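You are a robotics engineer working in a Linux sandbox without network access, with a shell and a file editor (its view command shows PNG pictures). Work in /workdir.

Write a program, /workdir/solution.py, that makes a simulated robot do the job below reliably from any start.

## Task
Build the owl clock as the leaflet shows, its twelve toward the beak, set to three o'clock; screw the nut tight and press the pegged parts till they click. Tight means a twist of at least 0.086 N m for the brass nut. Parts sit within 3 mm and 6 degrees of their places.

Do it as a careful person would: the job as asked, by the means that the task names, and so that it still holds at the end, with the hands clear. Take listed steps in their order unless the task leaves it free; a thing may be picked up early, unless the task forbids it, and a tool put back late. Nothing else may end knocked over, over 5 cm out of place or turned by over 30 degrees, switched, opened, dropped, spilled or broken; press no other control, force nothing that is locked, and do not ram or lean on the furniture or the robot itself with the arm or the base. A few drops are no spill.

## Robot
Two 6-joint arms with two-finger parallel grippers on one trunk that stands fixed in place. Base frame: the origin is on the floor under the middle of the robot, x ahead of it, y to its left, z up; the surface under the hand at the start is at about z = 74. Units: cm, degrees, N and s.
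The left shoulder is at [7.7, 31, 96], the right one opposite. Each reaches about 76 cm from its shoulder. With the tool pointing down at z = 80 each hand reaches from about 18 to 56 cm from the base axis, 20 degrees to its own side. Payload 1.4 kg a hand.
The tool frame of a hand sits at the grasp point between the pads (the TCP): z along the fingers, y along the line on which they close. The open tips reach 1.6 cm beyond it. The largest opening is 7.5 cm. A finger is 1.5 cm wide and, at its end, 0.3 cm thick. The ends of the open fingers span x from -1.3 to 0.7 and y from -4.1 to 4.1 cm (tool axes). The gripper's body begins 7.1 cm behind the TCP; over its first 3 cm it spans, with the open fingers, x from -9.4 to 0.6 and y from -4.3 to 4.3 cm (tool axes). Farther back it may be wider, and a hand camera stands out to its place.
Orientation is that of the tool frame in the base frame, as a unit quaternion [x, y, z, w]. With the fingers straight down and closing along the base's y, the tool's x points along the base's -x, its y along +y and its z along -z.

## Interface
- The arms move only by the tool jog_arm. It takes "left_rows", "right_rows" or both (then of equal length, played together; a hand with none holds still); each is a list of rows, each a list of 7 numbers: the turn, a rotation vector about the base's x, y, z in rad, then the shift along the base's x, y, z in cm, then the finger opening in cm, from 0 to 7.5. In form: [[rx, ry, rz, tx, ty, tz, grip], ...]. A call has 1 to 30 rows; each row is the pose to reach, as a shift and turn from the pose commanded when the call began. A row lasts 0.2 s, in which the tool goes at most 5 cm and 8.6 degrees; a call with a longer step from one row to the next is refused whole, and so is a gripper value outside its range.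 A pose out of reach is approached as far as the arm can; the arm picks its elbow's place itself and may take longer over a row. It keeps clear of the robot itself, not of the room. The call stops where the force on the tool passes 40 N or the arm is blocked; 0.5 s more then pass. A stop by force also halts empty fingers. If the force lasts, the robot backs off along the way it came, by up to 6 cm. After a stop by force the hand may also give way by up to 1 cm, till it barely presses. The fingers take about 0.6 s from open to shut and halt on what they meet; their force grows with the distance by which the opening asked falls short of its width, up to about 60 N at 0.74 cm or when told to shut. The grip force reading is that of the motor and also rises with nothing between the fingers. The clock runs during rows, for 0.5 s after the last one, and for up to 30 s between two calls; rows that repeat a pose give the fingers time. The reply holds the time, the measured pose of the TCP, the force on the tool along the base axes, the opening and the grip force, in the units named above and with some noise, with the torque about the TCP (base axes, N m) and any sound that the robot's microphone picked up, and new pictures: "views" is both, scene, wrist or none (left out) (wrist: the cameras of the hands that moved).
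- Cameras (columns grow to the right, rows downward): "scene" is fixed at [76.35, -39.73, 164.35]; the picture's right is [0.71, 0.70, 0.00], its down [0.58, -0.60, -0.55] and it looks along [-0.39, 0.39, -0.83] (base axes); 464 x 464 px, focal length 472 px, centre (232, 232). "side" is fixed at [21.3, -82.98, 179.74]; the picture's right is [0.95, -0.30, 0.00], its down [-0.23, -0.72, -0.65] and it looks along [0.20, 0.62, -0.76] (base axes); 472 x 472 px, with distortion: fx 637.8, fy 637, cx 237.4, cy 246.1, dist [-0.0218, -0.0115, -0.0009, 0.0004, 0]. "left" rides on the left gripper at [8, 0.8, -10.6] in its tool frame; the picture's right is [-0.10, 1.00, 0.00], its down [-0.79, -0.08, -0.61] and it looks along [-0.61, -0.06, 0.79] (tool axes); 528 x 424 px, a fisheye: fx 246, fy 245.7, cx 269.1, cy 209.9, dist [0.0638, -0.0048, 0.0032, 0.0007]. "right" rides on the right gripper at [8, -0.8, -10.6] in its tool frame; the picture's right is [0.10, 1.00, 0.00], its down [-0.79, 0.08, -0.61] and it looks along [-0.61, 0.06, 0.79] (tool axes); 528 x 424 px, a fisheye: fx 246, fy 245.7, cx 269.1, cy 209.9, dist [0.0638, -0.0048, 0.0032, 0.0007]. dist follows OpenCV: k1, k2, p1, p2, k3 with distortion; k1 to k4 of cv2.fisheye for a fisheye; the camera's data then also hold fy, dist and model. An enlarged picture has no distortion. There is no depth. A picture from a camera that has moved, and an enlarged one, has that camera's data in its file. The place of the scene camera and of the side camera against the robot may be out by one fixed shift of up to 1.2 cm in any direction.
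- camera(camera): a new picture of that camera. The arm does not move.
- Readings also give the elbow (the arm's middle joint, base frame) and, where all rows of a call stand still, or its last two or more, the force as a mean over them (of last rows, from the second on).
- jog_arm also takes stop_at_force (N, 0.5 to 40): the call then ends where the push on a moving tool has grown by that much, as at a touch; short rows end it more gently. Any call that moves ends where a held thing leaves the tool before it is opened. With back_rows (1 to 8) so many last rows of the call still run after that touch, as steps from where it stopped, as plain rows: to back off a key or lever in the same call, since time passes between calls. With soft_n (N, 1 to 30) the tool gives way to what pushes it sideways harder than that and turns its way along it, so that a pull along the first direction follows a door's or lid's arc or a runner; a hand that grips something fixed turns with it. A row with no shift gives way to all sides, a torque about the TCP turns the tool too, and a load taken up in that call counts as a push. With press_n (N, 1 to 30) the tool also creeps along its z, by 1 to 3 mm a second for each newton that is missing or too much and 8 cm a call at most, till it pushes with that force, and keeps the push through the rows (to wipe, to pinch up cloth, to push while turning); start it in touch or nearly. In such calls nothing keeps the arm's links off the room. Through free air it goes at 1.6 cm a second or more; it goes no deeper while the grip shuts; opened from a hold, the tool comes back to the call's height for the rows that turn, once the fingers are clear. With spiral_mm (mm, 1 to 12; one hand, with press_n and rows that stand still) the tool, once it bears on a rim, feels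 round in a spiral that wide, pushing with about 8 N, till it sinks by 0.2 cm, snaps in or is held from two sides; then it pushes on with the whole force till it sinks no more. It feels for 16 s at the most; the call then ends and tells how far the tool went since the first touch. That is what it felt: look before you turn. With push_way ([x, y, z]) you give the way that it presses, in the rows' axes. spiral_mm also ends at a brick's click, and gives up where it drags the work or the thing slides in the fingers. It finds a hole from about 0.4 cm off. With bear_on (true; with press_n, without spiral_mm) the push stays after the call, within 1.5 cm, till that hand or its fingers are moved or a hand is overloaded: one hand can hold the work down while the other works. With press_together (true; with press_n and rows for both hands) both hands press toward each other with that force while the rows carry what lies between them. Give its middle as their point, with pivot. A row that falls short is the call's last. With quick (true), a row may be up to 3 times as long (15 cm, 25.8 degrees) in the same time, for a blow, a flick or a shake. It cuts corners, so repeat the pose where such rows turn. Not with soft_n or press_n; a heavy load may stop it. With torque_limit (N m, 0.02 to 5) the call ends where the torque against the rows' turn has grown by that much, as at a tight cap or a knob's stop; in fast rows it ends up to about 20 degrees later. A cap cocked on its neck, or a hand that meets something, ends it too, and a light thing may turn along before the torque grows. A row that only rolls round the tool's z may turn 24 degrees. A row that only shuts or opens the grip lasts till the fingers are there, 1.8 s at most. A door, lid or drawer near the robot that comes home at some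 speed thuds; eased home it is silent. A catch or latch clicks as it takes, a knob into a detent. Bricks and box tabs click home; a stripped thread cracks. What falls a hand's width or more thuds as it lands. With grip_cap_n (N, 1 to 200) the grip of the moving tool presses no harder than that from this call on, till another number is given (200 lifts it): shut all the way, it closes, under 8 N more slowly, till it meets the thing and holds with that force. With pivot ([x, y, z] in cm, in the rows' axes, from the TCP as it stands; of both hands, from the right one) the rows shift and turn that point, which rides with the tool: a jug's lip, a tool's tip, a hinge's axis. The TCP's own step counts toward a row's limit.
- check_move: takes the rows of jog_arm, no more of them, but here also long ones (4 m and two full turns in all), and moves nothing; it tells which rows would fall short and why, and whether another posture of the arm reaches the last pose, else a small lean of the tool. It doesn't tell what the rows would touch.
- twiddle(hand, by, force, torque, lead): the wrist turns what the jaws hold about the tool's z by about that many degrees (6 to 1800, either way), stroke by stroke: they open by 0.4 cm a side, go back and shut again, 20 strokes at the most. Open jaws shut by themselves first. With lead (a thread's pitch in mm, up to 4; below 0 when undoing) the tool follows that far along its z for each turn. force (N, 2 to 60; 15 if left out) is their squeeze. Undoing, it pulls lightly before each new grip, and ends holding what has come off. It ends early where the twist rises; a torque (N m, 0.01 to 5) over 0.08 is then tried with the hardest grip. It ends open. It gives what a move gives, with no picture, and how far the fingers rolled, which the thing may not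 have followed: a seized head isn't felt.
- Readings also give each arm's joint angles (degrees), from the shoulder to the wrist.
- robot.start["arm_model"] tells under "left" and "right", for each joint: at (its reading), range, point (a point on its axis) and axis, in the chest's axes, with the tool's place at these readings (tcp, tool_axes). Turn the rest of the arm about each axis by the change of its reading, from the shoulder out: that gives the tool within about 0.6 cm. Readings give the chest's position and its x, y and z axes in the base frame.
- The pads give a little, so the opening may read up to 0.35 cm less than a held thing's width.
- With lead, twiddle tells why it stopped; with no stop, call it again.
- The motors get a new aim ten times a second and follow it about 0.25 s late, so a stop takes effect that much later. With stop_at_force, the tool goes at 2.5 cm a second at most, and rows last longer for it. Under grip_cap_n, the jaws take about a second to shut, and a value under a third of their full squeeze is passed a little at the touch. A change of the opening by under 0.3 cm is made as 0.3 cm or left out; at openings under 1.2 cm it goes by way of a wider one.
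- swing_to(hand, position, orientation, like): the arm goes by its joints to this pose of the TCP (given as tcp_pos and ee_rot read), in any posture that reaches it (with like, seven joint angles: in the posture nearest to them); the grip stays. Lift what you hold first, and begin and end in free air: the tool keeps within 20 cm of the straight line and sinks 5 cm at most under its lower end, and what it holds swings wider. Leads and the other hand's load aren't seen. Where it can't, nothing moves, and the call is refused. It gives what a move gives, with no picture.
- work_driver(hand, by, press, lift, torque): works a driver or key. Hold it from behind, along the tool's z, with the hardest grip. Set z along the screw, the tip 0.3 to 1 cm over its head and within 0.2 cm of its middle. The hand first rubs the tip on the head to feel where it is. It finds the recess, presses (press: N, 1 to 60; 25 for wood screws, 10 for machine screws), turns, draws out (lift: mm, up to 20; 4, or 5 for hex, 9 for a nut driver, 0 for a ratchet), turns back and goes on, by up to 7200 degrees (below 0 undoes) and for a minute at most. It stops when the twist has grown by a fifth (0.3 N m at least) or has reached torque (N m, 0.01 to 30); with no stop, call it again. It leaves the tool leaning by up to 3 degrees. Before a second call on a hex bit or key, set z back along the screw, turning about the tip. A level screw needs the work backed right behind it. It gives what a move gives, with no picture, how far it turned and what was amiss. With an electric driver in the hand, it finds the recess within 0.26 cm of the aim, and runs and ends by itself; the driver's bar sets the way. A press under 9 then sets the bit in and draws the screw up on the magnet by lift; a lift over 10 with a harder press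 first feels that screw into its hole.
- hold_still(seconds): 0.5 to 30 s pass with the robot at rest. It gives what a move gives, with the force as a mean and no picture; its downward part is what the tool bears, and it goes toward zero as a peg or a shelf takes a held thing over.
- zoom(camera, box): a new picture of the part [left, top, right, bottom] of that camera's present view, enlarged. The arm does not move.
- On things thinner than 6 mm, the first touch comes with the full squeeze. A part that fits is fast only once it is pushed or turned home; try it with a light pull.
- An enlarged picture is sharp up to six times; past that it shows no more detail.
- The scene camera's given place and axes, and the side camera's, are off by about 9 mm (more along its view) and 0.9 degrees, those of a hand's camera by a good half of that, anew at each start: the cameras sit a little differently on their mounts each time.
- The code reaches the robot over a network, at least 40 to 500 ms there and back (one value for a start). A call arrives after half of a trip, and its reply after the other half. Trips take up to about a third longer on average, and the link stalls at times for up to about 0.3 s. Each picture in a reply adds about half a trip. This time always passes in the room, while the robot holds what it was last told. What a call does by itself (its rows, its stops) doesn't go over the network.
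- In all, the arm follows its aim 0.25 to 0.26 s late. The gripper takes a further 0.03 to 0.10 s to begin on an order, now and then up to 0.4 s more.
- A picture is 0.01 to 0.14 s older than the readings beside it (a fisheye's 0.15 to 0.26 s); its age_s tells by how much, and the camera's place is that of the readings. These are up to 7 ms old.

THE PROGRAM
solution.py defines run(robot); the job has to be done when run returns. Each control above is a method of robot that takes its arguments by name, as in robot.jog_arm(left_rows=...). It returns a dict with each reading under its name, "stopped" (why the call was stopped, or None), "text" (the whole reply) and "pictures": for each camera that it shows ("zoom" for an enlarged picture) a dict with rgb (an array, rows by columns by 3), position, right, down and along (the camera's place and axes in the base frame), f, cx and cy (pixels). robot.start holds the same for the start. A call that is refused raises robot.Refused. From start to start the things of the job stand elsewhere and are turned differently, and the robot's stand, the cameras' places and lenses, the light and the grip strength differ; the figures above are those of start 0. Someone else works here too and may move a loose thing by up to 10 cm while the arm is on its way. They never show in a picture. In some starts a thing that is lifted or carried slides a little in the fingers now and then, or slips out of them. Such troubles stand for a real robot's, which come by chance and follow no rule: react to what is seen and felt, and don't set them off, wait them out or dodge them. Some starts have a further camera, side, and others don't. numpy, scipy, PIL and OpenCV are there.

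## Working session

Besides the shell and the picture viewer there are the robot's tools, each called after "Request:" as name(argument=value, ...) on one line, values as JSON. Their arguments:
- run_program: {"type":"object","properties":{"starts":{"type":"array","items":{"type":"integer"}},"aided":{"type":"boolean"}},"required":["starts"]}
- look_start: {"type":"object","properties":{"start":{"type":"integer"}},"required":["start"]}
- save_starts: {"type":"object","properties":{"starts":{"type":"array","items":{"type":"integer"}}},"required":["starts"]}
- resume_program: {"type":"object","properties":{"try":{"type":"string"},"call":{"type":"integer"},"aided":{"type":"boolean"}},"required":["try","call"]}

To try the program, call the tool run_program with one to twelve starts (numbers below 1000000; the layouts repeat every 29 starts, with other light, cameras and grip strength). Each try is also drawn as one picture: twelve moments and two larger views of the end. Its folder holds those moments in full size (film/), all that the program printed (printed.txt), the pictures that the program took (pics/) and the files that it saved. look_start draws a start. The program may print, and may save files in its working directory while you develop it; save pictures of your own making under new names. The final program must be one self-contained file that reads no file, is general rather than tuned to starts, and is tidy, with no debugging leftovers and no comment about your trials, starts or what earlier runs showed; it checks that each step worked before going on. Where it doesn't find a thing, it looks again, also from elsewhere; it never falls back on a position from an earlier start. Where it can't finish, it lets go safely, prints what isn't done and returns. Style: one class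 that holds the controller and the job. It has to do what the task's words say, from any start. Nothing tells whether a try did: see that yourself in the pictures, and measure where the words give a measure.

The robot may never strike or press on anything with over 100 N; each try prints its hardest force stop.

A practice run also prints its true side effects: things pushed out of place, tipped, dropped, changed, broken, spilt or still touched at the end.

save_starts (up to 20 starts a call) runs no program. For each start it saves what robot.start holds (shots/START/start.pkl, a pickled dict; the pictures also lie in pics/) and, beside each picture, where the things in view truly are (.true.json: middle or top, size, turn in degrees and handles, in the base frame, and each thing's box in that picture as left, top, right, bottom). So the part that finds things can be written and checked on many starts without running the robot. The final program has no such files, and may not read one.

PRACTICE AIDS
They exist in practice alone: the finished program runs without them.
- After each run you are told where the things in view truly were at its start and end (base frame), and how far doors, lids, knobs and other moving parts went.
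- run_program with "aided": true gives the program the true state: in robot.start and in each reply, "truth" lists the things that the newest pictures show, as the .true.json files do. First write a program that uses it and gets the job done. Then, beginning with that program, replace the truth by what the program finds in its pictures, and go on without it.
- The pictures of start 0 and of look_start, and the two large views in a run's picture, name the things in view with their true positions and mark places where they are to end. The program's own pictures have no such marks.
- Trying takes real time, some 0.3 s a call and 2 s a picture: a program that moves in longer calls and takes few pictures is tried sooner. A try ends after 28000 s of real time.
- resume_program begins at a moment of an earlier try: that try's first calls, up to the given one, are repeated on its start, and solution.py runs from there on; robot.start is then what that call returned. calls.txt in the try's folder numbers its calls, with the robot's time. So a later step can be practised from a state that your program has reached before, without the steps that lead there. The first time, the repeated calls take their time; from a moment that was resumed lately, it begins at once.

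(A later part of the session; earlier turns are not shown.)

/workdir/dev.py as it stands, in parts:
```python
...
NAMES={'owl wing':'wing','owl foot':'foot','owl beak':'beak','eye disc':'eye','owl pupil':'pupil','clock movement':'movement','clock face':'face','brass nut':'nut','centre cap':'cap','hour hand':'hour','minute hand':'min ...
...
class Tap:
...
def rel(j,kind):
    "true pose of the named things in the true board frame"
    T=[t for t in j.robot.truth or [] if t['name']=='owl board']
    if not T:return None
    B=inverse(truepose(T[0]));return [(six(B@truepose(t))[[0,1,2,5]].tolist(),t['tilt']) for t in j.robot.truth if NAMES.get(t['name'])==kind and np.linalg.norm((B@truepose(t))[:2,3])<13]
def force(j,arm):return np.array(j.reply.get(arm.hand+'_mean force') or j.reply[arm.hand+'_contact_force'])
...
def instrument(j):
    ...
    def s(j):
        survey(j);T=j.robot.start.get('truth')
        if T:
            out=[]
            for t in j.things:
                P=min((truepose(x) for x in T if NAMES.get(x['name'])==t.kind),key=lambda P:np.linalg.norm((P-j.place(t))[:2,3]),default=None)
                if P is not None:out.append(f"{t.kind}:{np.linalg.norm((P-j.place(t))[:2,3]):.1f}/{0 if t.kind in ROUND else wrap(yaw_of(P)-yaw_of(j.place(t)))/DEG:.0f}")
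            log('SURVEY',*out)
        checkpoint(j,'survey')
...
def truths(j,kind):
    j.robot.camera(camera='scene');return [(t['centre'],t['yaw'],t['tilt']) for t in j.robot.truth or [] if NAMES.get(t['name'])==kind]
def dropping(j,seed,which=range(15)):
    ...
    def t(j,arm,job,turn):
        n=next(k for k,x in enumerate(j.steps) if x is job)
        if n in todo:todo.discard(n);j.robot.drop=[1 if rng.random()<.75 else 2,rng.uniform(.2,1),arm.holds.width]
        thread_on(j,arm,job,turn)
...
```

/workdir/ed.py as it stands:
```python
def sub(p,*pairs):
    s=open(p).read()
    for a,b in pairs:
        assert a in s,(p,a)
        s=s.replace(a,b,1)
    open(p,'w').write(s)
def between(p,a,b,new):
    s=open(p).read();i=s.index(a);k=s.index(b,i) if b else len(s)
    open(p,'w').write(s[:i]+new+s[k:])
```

Request:
run_program(starts=[30,35,42,43], aided=true)

```text
start 30: the program ran to its end; ended at 2894 s after 1380 calls; force stops 0; side effects: owl pupil1 is still touched; picture: runs/032_start30/film.png
truly, at the start (base frame, cm): owl board middle [53.4, 12.1, 75.4], turned -84.0 degrees; clock face middle [53.0, 42.1, 74.7], turned -84.0 degrees; eye disc middle [66.6, -9.4, 74.4], turned 117.0 degrees; eye disc middle [49.1, -7.2, 74.4], turned -80.0 degrees; clock movement middle [41.2, 49.8, 76.6], turned 17.0 degrees; brass nut middle [38.2, 37.0, 74.4], turned -80.0 degrees; hour hand middle [50.1, 56.3, 74.4], turned 164.0 degrees; minute hand middle [70.0, 33.4, 74.4], turned 103.0 degrees; centre cap middle [30.7, 43.0, 74.5], turned 28.0 degrees; owl wing middle [39.3, -15.0, 74.4], turned 170.0 degrees; owl pupil middle [47.8, -17.6, 74.7], turned 21.0 degrees; owl foot middle [48.8, -35.2, 74.5], turned 152.0 degrees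; owl wing middle [37.3, -31.6, 74.4], turned -86.0 degrees; owl pupil middle [32.3, -17.6, 74.7], turned 38.0 degrees; owl foot middle [57.3, -6.5, 74.5], turned -89.0 degrees; owl beak middle [54.4, -28.7, 74.6], turned 134.0 degrees
truly, at the end (base frame, cm): owl board middle [53.5, 12.0, 75.4], turned -84.0 degrees; clock face middle [53.0, 42.1, 74.7], turned -84.0 degrees; eye disc middle [60.6, 16.4, 75.7], turned 169.0 degrees; eye disc middle [61.4, 9.2, 75.7], turned 49.0 degrees; clock movement middle [41.2, 49.8, 76.6], turned 17.0 degrees; brass nut middle [38.2, 37.0, 74.4], turned -80.0 degrees; hour hand middle [50.1, 56.3, 74.4], turned 164.0 degrees; minute hand middle [70.0, 33.4, 74.4], turned 103.0 degrees; centre cap middle [30.7, 43.0, 74.5], turned 28.0 degrees; owl wing middle [50.3, 2.8, 75.7], turned -84.0 degrees; owl pupil middle [47.8, -17.6, 74.7], turned 21.0 degrees; owl foot middle [41.5, 7.3, 75.7], turned -83.0 degrees; owl wing middle [45.5, 18.2, 75.6], turned -108.0 degrees; owl pupil middle [29.0, -14.3, 83.8], turned -41.0 degrees; owl foot middle [40.8, 14.1, 75.7], turned -84.0 degrees; owl beak middle [57.3, 12.4, 75.8], turned -85.0 degrees
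: the pupil has slid in the fingers.
[952] Setback: the pupil has slid in the fingers.
[1026] Setback: the pupil does not find its peg.
[1027] GAVE UP pupil the pupil cannot be put in its place [([47.8, -17.6, 74.7], 21.0, 0), ([60.9, 9.3, 77.6], -27.0, 178)]
[1044] Setback: the pupil has left the fingers.
[1116] Setback: the pupil does not find its peg.
[1125] Setback: the arm does not get to where it is needed.
[1134] Setback: the arm does not get to where it is needed.
[1143] Setback: the arm does not get to where it is needed.
[1152] Setback: the arm does not get to where it is needed.
[1161] Setback: the arm does not get to where it is needed.
[1170] Setback: the arm does not get to where it is needed.
[1179] Setback: the arm does not get to where it is needed.
[1188] Setback: the arm does not get to where it is needed.
[1197] Setback: the arm does not get to where it is needed.
[1206] Setback: the arm does not get to where it is needed.
[1215] Setback: the arm does not get to where it is needed.
[1224] Setback: the arm does not get to where it is needed.
[1225] GAVE UP pupil the pupil cannot be put in its place [([47.8, -17.6, 74.7], 21.0, 0), ([29.3, -14.6, 83.7], -40.0, 175)]
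[1234] Setback: the arm does not get to where it is needed.
[1243] Setback: the arm does not get to where it is needed.
[1252] Setback: the arm does not get to where it is needed.
[1261] Setback: the arm does not get to where it is needed.
[1270] Setback: the arm does not get to where it is needed.
[1279] Setback: the arm does not get to where it is needed.
[1288] Setback: the arm does not get to where it is needed.
[1297] Setback: the arm does not get to where it is needed.
[1306] Setback: the arm does not get to where it is needed.
[1315] Setback: the arm does not get to where it is needed.
[1324] Setback: the arm does not get to where it is needed.
[1333] Setback: the arm does not get to where it is needed.
[1342] Setback: the arm does not get to where it is needed.
[1351] Setback: the arm does not get to where it is needed.
[1352] GAVE UP movement the movement cannot be put in its place [([41.2, 49.8, 76.6], 17.0, 0)]
[1352] Giving up: the movement cannot be put in its place. Not done: wing, pupil, pupil, movement, face, nut, hour, minute, cap.
[1380] END {'wing': [[1.2, 0.0], [1.2, -24.0]], 'foot': [[1.2, 1.0], [1.2, 0.0]], 'beak': [[1.2, -1.0]], 'eye': [[1.2, -107.0], [1.2, 133.0]], 'pupil': [], 'movement': [], 'face': [], 'nut': [], 'hour': [], 'minute': [], 'cap': []}

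start 35: the program crashed; ended at 255 s after 126 calls; force stops 0; side effects: none; picture: runs/032_start35/film.png
truly, at the start (base frame, cm): owl board middle [46.5, 8.4, 75.4], turned -84.0 degrees; clock face middle [54.6, 34.9, 74.7], turned -174.0 degrees; eye disc middle [37.2, -33.6, 74.4], turned -153.0 degrees; eye disc middle [50.5, -21.1, 74.4], turned 118.0 degrees; clock movement middle [41.1, 34.2, 76.6], turned 90.0 degrees; brass nut middle [36.2, 45.1, 74.4], turned -20.0 degrees; hour hand middle [49.1, 62.1, 74.4], turned 155.0 degrees; minute hand middle [39.7, 27.2, 74.4], turned -138.0 degrees; centre cap middle [54.2, 44.2, 74.5], turned -47.0 degrees; owl wing middle [49.8, -12.6, 74.4], turned -97.0 degrees; owl pupil middle [52.3, -31.1, 74.7], turned -90.0 degrees; owl foot middle [59.9, -11.8, 74.5], turned 91.0 degrees; owl wing middle [66.2, -23.2, 74.4], turned -180.0 degrees; owl pupil middle [65.2, -4.9, 74.7], turned -17.0 degrees; owl foot middle [36.6, -22.6, 74.5], turned -71.0 degrees; owl beak middle [38.2, -8.5, 74.6], turned 28.0 degrees
truly, at the end (base frame, cm): owl board middle [46.4, 8.4, 75.4], turned -84.0 degrees; clock face middle [54.6, 34.9, 74.7], turned -174.0 degrees; eye disc middle [37.2, -33.6, 74.4], turned -153.0 degrees; eye disc middle [50.5, -21.1, 74.4], turned 118.0 degrees; clock movement middle [41.1, 34.2, 76.6], turned 90.0 degrees; brass nut middle [36.2, 45.1, 74.4], turned -20.0 degrees; hour hand middle [49.1, 62.1, 74.4], turned 155.0 degrees; minute hand middle [39.7, 27.2, 74.4], turned -138.0 degrees; owl wing middle [43.3, -0.8, 75.7], turned -84.0 degrees; owl pupil middle [52.3, -31.1, 74.7], turned -90.0 degrees; owl foot middle [59.9, -11.8, 74.5], turned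 91.0 degrees; owl wing middle [66.2, -23.2, 74.4], turned -180.0 degrees; owl pupil middle [65.2, -4.9, 74.7], turned -17.0 degrees; owl foot middle [36.6, -22.6, 74.5], turned -71.0 degrees; owl beak middle [38.2, -8.5, 74.6], turned 28.0 degrees; owl clock leaflet middle [84.5, -1.7, 87.3], turned -80.0 degrees
[91] Setback: the wing has left the fingers.
Traceback (most recent call last):
  File "solution.py", line 5, in run
    j=OwlClockBuilder(tap(robot));instrument(j);dropping(j,int(abs(robot.start['truth'][0]['centre'][0])*1000));j.build();final(j)
                                                                                                                ~~~~~~~^^
  File "owl", line 2068, in build
    self.install(job)
    ~~~~~~~~~~~~^^^^^
  File "/workdir/dev.py", line 105, in i
    try:install(j,job)
        ~~~~~~~^^^^^^^
  File "/workdir/dev.py", line 90, in i
    install(j,job);log('DONE',n,job.kind,rel(j,job.kind));checkpoint(j,f'step{n}')
    ~~~~~~~^^^^^^^
  File "owl", line 2047, in install
    self.make_fast(job)
    ~~~~~~~~~~~~~~^^^^^
  File "owl", line 2019, in make_fast
    seat, loose = self.find_on_seat(job), job.clicks and not self.clicked
                  ~~~~~~~~~~~~~~~~~^^^^^
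  File "owl", line 1990, in find_on_seat
    seat = self.check_seat(arm, job)
  File "owl", line 1822, in check_seat
    log('seat', job.kind, fit.score, fit.step / UNITS, part.z - job.place[2, 3], rel(self, job.kind))
                                                                                 ~~~^^^^^^^^^^^^^^^^
  File "/workdir/dev.py", line 65, in rel
    B=inverse(truepose(T[0]));return [(six(B@truepose(t))[[0,1,2,5]].tolist(),t['tilt']) for t in j.robot.truth if NAMES[t['name']]==kind and np.linalg.norm((B@truepose(t))[:2,3])<13]
                                                                                                                   ~~~~~^^^^^^^^^^^
KeyError: 'owl clock leaflet'

start 42: the program ran to its end; ended at 1962 s after 1005 calls; force stops 0; side effects: none; picture: runs/032_start42/film.png
truly, at the start (base frame, cm): owl board middle [44.9, 18.3, 75.4], turned -79.0 degrees; clock face middle [65.2, 47.8, 74.7], turned 40.0 degrees; eye disc middle [55.9, -15.3, 74.4], turned -98.0 degrees; eye disc middle [36.2, -22.9, 74.4], turned 103.0 degrees; clock movement middle [47.7, 64.0, 76.6], turned 57.0 degrees; brass nut middle [29.0, 37.1, 74.4], turned -163.0 degrees; hour hand middle [39.4, 54.5, 74.4], turned 100.0 degrees; minute hand middle [44.5, 42.1, 74.4], turned 83.0 degrees; centre cap middle [48.8, 56.1, 74.5], turned 113.0 degrees; owl wing middle [55.8, -7.0, 74.4], turned -105.0 degrees; owl pupil middle [49.2, -25.3, 74.7], turned 25.0 degrees; owl foot middle [46.1, -31.8, 74.5], turned -126.0 degrees; owl wing middle [39.9, -13.4, 74.4], turned 44.0 degrees; owl pupil middle [55.4, 0.1, 74.7], turned 37.0 degrees; owl foot middle [30.3, -6.3, 74.5], turned 126.0 degrees; owl beak middle [43.4,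 -0.8, 74.6], turned -53.0 degrees
truly, at the end (base frame, cm): owl board middle [45.5, 18.3, 75.4], turned -78.0 degrees; clock face middle [41.6, 17.5, 77.5], turned -76.0 degrees; eye disc middle [53.6, 16.3, 75.7], turned 124.0 degrees; eye disc middle [51.4, 10.1, 75.7], turned 156.0 degrees; clock movement middle [42.3, 17.6, 77.8], turned -78.0 degrees; brass nut middle [41.6, 17.5, 77.6], turned -9.0 degrees; hour hand middle [43.3, 22.5, 78.6], turned -45.0 degrees; minute hand middle [44.5, 42.1, 74.4], turned 83.0 degrees; centre cap middle [48.8, 56.1, 74.5], turned 113.0 degrees; owl wing middle [42.1, 3.7, 74.4], turned -79.0 degrees; owl pupil middle [47.7, 6.1, 74.7], turned -25.0 degrees; owl foot middle [34.0, 12.4, 75.7], turned -79.0 degrees; owl wing middle [43.3, 8.8, 75.7], turned -78.0 degrees; owl pupil middle [53.6, 16.3, 76.8], turned -101.0 degrees; owl foot middle [32.7, 19.1, 75.7], turned -78.0 degrees; owl beak middle [49.2, 19.0, 75.8], turned -79.0 degrees
[90] Setback: the wing has left the fingers.
[169] Setback: the wing has left the fingers.
[175] GAVE UP wing the wing is out of reach [([42.0, 3.8, 74.4], -77.0, 0), ([42.7, 8.9, 75.7], -78.0, 0)]
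[188] Setback: the foot has left the fingers.
[204] Setback: the foot has left the fingers.
[256] Setback: the foot has left the fingers.
[274] Setback: the foot has slid in the fingers.
[325] Setback: the beak has left the fingers.
[429] Setback: the eye has left the fingers.
[447] Setback: the hand does not settle where it should.
[460] Setback: the hand does not settle where it should.
[505] GAVE UP eye the eye is out of reach [([53.1, 16.3, 75.7], 123.0, 0), ([50.9, 10.1, 75.7], 155.0, 0)]
[519] Setback: the hand does not settle where it should.
[532] Setback: the hand does not settle where it should.
[564] Setback: the pupil has left the fingers.
[612] GAVE UP pupil the pupil is out of reach [([47.3, 6.3, 74.7], -14.0, 169), ([53.0, 16.3, 76.8], -102.0, 0)]
[641] Setback: the movement has left the fingers.
[648] Setback: the movement lies a little elsewhere.
[652] Setback: the movement is not where it was.
[659] Setback: the movement lies a little elsewhere.
[663] Setback: the movement is not where it was.
[673] Setback: the movement lies a little elsewhere.
[676] Setback: the movement is not where it was.
[737] Setback: the face has left the fingers.
[780] Setback: the nut has left the fingers.
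[945] Setback: the hour has left the fingers.
[1003] GAVE UP hour no hour is to be seen [([43.3, 22.5, 78.6], -45.0, 0)]
[1003] Giving up: no hour is to be seen. Not done: wing, eye, pupil, hour, minute, cap.
[1005] END {'wing': [[1.2, 0.0]], 'foot': [[1.2, -1.0], [1.2, 0.0]], 'beak': [[1.2, -1.0]], 'eye': [[1.2, -158.0], [1.2, -126.0]], 'pupil': [[0.0, 53.0], [2.1, -23.0]], 'movement': [[1.2, 0.0]], 'face': [[2.8, 2.0]], 'nut': [[3.2, 69.0]], 'hour': [[4.2, -57.0]], 'minute': [], 'cap': []}

start 43: the program ran to its end; ended at 1753 s after 878 calls; force stops 0; side effects: owl pupil0 is still touched; picture: runs/032_start43/film.png
truly, at the start (base frame, cm): owl board middle [39.0, 10.0, 75.4], turned -90.0 degrees; clock face middle [44.2, 30.7, 74.7], turned 2.0 degrees; eye disc middle [40.9, -11.0, 74.4], turned 149.0 degrees; eye disc middle [38.0, -20.3, 74.4], turned 133.0 degrees; clock movement middle [30.7, 35.9, 76.6], turned 113.0 degrees; brass nut middle [42.6, 47.3, 74.4], turned -133.0 degrees; hour hand middle [34.8, 47.4, 74.4], turned 73.0 degrees; minute hand middle [57.4, 43.0, 74.4], turned -28.0 degrees; centre cap middle [33.8, 28.2, 74.5], turned -65.0 degrees; owl wing middle [35.1, -36.9, 74.4], turned 26.0 degrees; owl pupil middle [48.8, -15.5, 74.7], turned -116.0 degrees; owl foot middle [24.8, -11.1, 74.5], turned 108.0 degrees; owl wing middle [58.1, -12.7, 74.4], turned -177.0 degrees; owl pupil middle [58.8, -23.9, 74.7], turned 15.0 degrees; owl foot middle [33.4, -8.0, 74.5], turned 173.0 degrees; owl beak middle [30.5, -27.4, 74.6], turned 123.0 degrees
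truly, at the end (base frame, cm): owl board middle [38.9, 10.1, 75.4], turned -90.0 degrees; clock face middle [44.2, 30.7, 74.7], turned 2.0 degrees; eye disc middle [46.4, 6.4, 75.7], turned -130.0 degrees; eye disc middle [46.4, 13.7, 75.7], turned -17.0 degrees; clock movement middle [30.7, 35.9, 76.6], turned 113.0 degrees; brass nut middle [42.6, 47.3, 74.4], turned -133.0 degrees; hour hand middle [34.8, 47.4, 74.4], turned 73.0 degrees; minute hand middle [57.4, 43.0, 74.4], turned -28.0 degrees; centre cap middle [33.8, 28.2, 74.5], turned -65.0 degrees; owl wing middle [34.8, 1.3, 75.7], turned -90.0 degrees; owl pupil middle [25.3, -19.6, 75.4], turned -54.0 degrees; owl foot middle [24.8, -11.1, 74.5], turned 108.0 degrees; owl wing middle [34.9, 18.9, 75.7], turned -90.0 degrees; owl pupil middle [58.8, -23.9, 74.7], turned 15.0 degrees; owl foot middle [27.7, 8.4, 76.6], turned -91.0 degrees; owl beak middle [44.7, 10.1, 76.6], turned -94.0 degrees
he pupil does not find its peg.
[693] Setback: the pupil has slid in the fingers.
[696] Setback: the arm has no room to work.
[706] Setback: the arm has no room to work.
[710] Setback: the arm has no room to work.
[714] Setback: the arm has no room to work.
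[718] Setback: the arm has no room to work.
[722] Setback: the arm has no room to work.
[726] Setback: the arm has no room to work.
[730] Setback: the arm has no room to work.
[734] Setback: the arm has no room to work.
[738] Setback: the arm has no room to work.
[742] Setback: the arm has no room to work.
[743] GAVE UP pupil the pupil cannot be put in its place [([25.4, -19.8, 75.8], -54.0, 178), ([58.8, -23.9, 74.7], 15.0, 0)]
[747] Setback: the arm has no room to work.
[751] Setback: the arm has no room to work.
[755] Setback: the arm has no room to work.
[759] Setback: the arm has no room to work.
[763] Setback: the arm has no room to work.
[767] Setback: the arm has no room to work.
[771] Setback: the arm has no room to work.
[775] Setback: the arm has no room to work.
[779] Setback: the arm has no room to work.
[783] Setback: the arm has no room to work.
[787] Setback: the arm has no room to work.
[791] Setback: the arm has no room to work.
[795] Setback: the arm has no room to work.
[802] Setback: the arm has no room to work.
[803] GAVE UP pupil the pupil cannot be put in its place [([25.2, -19.4, 75.5], -54.0, 179), ([58.8, -23.9, 74.7], 15.0, 0)]
[807] Setback: the arm has no room to work.
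[812] Setback: the arm has no room to work.
[816] Setback: the arm has no room to work.
[820] Setback: the arm has no room to work.
[824] Setback: the arm has no room to work.
[828] Setback: the arm has no room to work.
[832] Setback: the arm has no room to work.
[836] Setback: the arm has no room to work.
[840] Setback: the arm has no room to work.
[844] Setback: the arm has no room to work.
[848] Setback: the arm has no room to work.
[852] Setback: the arm has no room to work.
[859] Setback: the arm has no room to work.
[863] Setback: the arm has no room to work.
[864] GAVE UP movement the movement cannot be put in its place [([30.7, 35.9, 76.6], 113.0, 0)]
[864] Giving up: the movement cannot be put in its place. Not done: foot, foot, beak, pupil, pupil, movement, face, nut, hour, minute, cap.
[877] END {'wing': [[1.2, 0.0], [1.2, 0.0]], 'foot': [[1.2, -1.0]], 'beak': [[1.2, -4.0]], 'eye': [[1.2, -40.0], [1.2, 73.0]], 'pupil': [], 'movement': [], 'face': [], 'nut': [], 'hour': [], 'minute': [], 'cap': []}
```

```bash
cd /workdir
python - <<'E'
from ed import *
sub('dev.py',("for t in j.robot.truth if NAMES[t['name']]==kind and","for t in j.robot.truth if NAMES.get(t['name'])==kind and"),("for x in T if NAMES[x['name']]==t.kind","for x in T if NAMES.get(x['name'])==t.kind"),("for t in j.robot.truth or [] if NAMES[t['name']]==kind]","for t in j.robot.truth or [] if NAMES.get(t['name'])==kind]"))
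E
for s in 30 35 42 43; do echo == $s; grep "TRUTH\|DROP\|GAVE UP\|DONE" runs/032_start$s/log.txt | tr -s ' ' | sed 's/DONE \([0-9]* [a-z]*\).*/DONE \1/; s/ near.*//; s/ at row//' | cut -c1-130 | tr '\n' ' ' | fold -w 230; echo; done
```

```text
== 30
[88] DROP 10 of 21 [90] TRUTH wing [([39.3, -15.0, 74.4], 170.0, 0), ([51.6, -12.5, 74.4], -75.0, 0)] [115] TRUTH wing [([39.6, -17.9, 74.4], -139.0, 0), ([51.6, -12.5, 74.4], -75.0, 0)] [153] DONE 0 wing [179] DROP 11 of 19 [181]
 TRUTH wing [([50.3, 2.9, 75.7], -84.0, 0), ([48.0, 19.1, 76.2], -82.0, 19)] [200] TRUTH wing [([50.3, 2.9, 75.7], -84.0, 0), ([45.4, 18.3, 75.7], -108.0, 0)] [204] PRINT GAVE UP wing the wing is out of reach [([50.3, 2.9, 75.7], 
-84.0, 0), ([45.4, 18.3, 75.7], -108.0, 0)] [214] DROP 1 of 9 [216] TRUTH foot [([43.0, 7.2, 76.2], -107.0, 24), ([57.3, -6.5, 74.5], -89.0, 0)] [280] DONE 2 foot [310] DROP 6 of 16 [312] TRUTH foot [([41.4, 7.4, 75.7], -83.0, 0),
 ([42.5, 1.5, 75.2], -135.0, 26)] [344] DONE 3 foot [376] DROP 11 of 19 [378] TRUTH beak [([57.2, 12.4, 75.9], -85.0, 0)] [414] DONE 4 beak [424] DROP 3 of 15 [426] TRUTH eye [([66.6, -9.4, 74.4], 117.0, 0), ([50.1, -6.5, 74.4], -
84.0, 0)] [497] DONE 5 eye [527] DROP 3 of 14 [529] TRUTH eye [([49.3, -5.3, 74.4], 127.0, 0), ([61.3, 9.2, 75.7], 49.0, 0)] [556] DONE 6 eye [567] DROP 12 of 24 [569] TRUTH pupil [([47.8, -17.6, 74.7], 21.0, 0), ([32.2, -17.5, 75
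.3], 37.0, 1)] [1027] PRINT GAVE UP pupil the pupil cannot be put in its place [([47.8, -17.6, 74.7], 21.0, 0), ([60.9, 9.3, 77.6], -27.0, 178)] [1043] DROP 9 of 20 [1045] TRUTH pupil [([47.8, -17.6, 74.7], 21.0, 0), ([48.1, -3.8,
 74.7], -32.0, 180)] [1225] PRINT GAVE UP pupil the pupil cannot be put in its place [([47.8, -17.6, 74.7], 21.0, 0), ([29.3, -14.6, 83.7], -40.0, 175) [1352] PRINT GAVE UP movement the movement cannot be put in its place [([41.2,
 49.8, 76.6], 17.0, 0)] 
== 35
[90] DROP 8 of 16 [92] TRUTH wing [([43.4, -2.7, 75.7], -88.0, 0), ([66.2, -23.2, 74.4], -180.0, 0)] 
== 42
[89] DROP 11 of 26 [91] TRUTH wing [([55.8, -7.0, 74.4], -105.0, 0), ([43.0, -6.4, 74.4], -8.0, 0)] [141] DONE 0 wing [168] DROP 10 of 18 [170] TRUTH wing [([42.0, 3.8, 74.4], -77.0, 0), ([42.7, 8.9, 75.7], -78.0, 0)] [175] PRINT 
GAVE UP wing the wing is out of reach [([42.0, 3.8, 74.4], -77.0, 0), ([42.7, 8.9, 75.7], -78.0, 0)] [187] DROP 7 of 15 [189] TRUTH foot [([46.1, -31.8, 74.5], -126.0, 0), ([32.1, 11.0, 75.4], -107.0, 29)] [205] TRUTH foot [([46.1
, -31.8, 74.5], -126.0, 0), ([30.3, 11.8, 74.5], -57.0, 0)] [245] DONE 2 foot [255] DROP 8 of 16 [257] TRUTH foot [([33.4, 12.5, 75.7], -79.0, 0), ([32.1, 19.1, 75.8], -77.0, 0)] [310] DONE 3 foot [324] DROP 10 of 18 [326] TRUTH b
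eak [([48.7, 19.1, 75.9], -78.0, 0)] [394] DONE 4 beak [428] DROP 9 of 17 [430] TRUTH eye [([55.9, -15.3, 74.4], -98.0, 0), ([50.9, 10.1, 75.7], 155.0, 0)] [504] DONE 5 eye [505] PRINT GAVE UP eye the eye is out of reach [([53.1, 
16.3, 75.7], 123.0, 0), ([50.9, 10.1, 75.7], 155.0, 0)] [563] DROP 7 of 15 [565] TRUTH pupil [([47.3, 6.3, 74.7], -14.0, 169), ([55.4, 0.1, 74.7], 37.0, 0)] [611] DONE 7 pupil [612] PRINT GAVE UP pupil the pupil is out of reach [(
[47.3, 6.3, 74.7], -14.0, 169), ([53.0, 16.3, 76.8], -102.0, 0)] [640] DROP 20 of 28 [642] TRUTH movement [([43.8, 23.2, 78.2], -59.0, 7)] [653] TRUTH movement [([43.8, 23.2, 78.2], -59.0, 7)] [664] TRUTH movement [([43.8, 23.2, 7
8.2], -59.0, 7)] [677] TRUTH movement [([43.8, 23.2, 78.2], -59.0, 7)] [708] DONE 9 movement [736] DROP 9 of 23 [738] TRUTH face [([51.8, 35.1, 74.7], -24.0, 0)] [769] DONE 10 face [779] DROP 10 of 20 [781] TRUTH nut [([36.7, 26.9
, 75.6], -127.0, 0)] [933] DONE 11 nut [943] DROP 28 of 30 [946] TRUTH hour [([43.3, 22.5, 78.6], -45.0, 0)] [1003] PRINT GAVE UP hour no hour is to be seen [([43.3, 22.5, 78.6], -45.0, 0)] 
== 43
[81] TRUTH wing [([29.0, -42.3, 74.4], 29.0, 0), ([58.1, -12.7, 74.4], -177.0, 0)] [117] DROP 10 of 18 [119] TRUTH wing [([35.4, 2.8, 75.7], -125.0, 0), ([58.1, -12.7, 74.4], -177.0, 0)] [176] DONE 0 wing [208] DROP 6 of 30 [211] 
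TRUTH wing [([34.9, 1.3, 75.7], -90.0, 0), ([44.0, 2.2, 75.7], 133.0, 0)] [248] DONE 1 wing [262] DROP 8 of 16 [264] TRUTH foot [([24.8, -11.1, 74.5], 108.0, 0), ([27.7, 8.1, 76.8], -91.0, 90)] [322] PRINT GAVE UP foot no foot is 
to be seen [([24.8, -11.1, 74.5], 108.0, 0), ([27.7, 8.4, 76.6], -91.0, 90)] [323] TRUTH foot [([24.8, -11.1, 74.5], 108.0, 0), ([27.7, 8.4, 76.6], -91.0, 90)] [382] PRINT GAVE UP foot no foot is to be seen [([24.8, -11.1, 74.5], 
108.0, 0), ([27.7, 8.4, 76.6], -91.0, 90)] [391] DROP 22 of 30 [393] TRUTH beak [([45.0, 9.9, 76.6], -98.0, 90)] [405] PRINT GAVE UP beak the beak is out of reach [([45.0, 9.9, 76.6], -98.0, 90)] [415] DROP 6 of 20 [417] TRUTH eye
 [([40.9, -11.0, 74.4], 150.0, 0), ([45.0, -12.5, 75.0], 150.0, 12)] [489] DONE 5 eye [492] TRUTH eye [([46.4, 6.4, 75.7], -135.0, 0), ([45.7, -12.8, 74.4], 148.0, 0)] [524] DROP 11 of 27 [526] TRUTH eye [([46.4, 6.4, 75.7], -135.
0, 0), ([39.8, 4.0, 76.2], 78.0, 13)] [577] DONE 6 eye [590] DROP 12 of 20 [592] TRUTH pupil [([49.6, 8.2, 75.9], -53.0, 170), ([58.8, -23.9, 74.7], 15.0, 0)] [743] PRINT GAVE UP pupil the pupil cannot be put in its place [([25.4,
 -19.8, 75.8], -54.0, 178), ([58.8, -23.9, 74.7], 15.0, 0)] [803] PRINT GAVE UP pupil the pupil cannot be put in its place [([25.2, -19.4, 75.5], -54.0, 179), ([58.8, -23.9, 74.7], 15.0, 0)] [864] PRINT GAVE UP movement the moveme
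nt cannot be put in its place [([30.7, 35.9, 76.6], 113.0, 0)] 
```

```bash
cd /workdir && ls && wc -l src/*.py
```

```text
__pycache__
build.py
dev.py
devdrop.py
devsol.py
dips.py
ds.py
ed.py
exp.py
final.py
hov.py
kin.py
lay.py
lg.py
log.txt
m1.py
m10.py
m11.py
m12.py
m13.py
m14.py
m15.py
m2.py
m3.py
m4.py
m5.py
m6.py
m7.py
m8.py
m9.py
mont.py
pc.py
pics
runs
same.py
shapes.py
shots
solution.py
src
start0
t1.py
t10.py
t11.py
t12.py
t13.py
t14.py
t15.py
t2.py
t3.py
t4.py
t5.py
t5b.py
t6.py
t7.py
t8.py
t9.py
t9b.py
t9c.py
tmp
vis.py
   132 src/a_geometry.py
   131 src/b_models.py
   319 src/c_pictures.py
    80 src/c_task.py
   399 src/d_controller.py
   310 src/e_planning.py
   159 src/f_finding.py
   417 src/g_handling.py
   130 src/h_job.py
  2077 total
```

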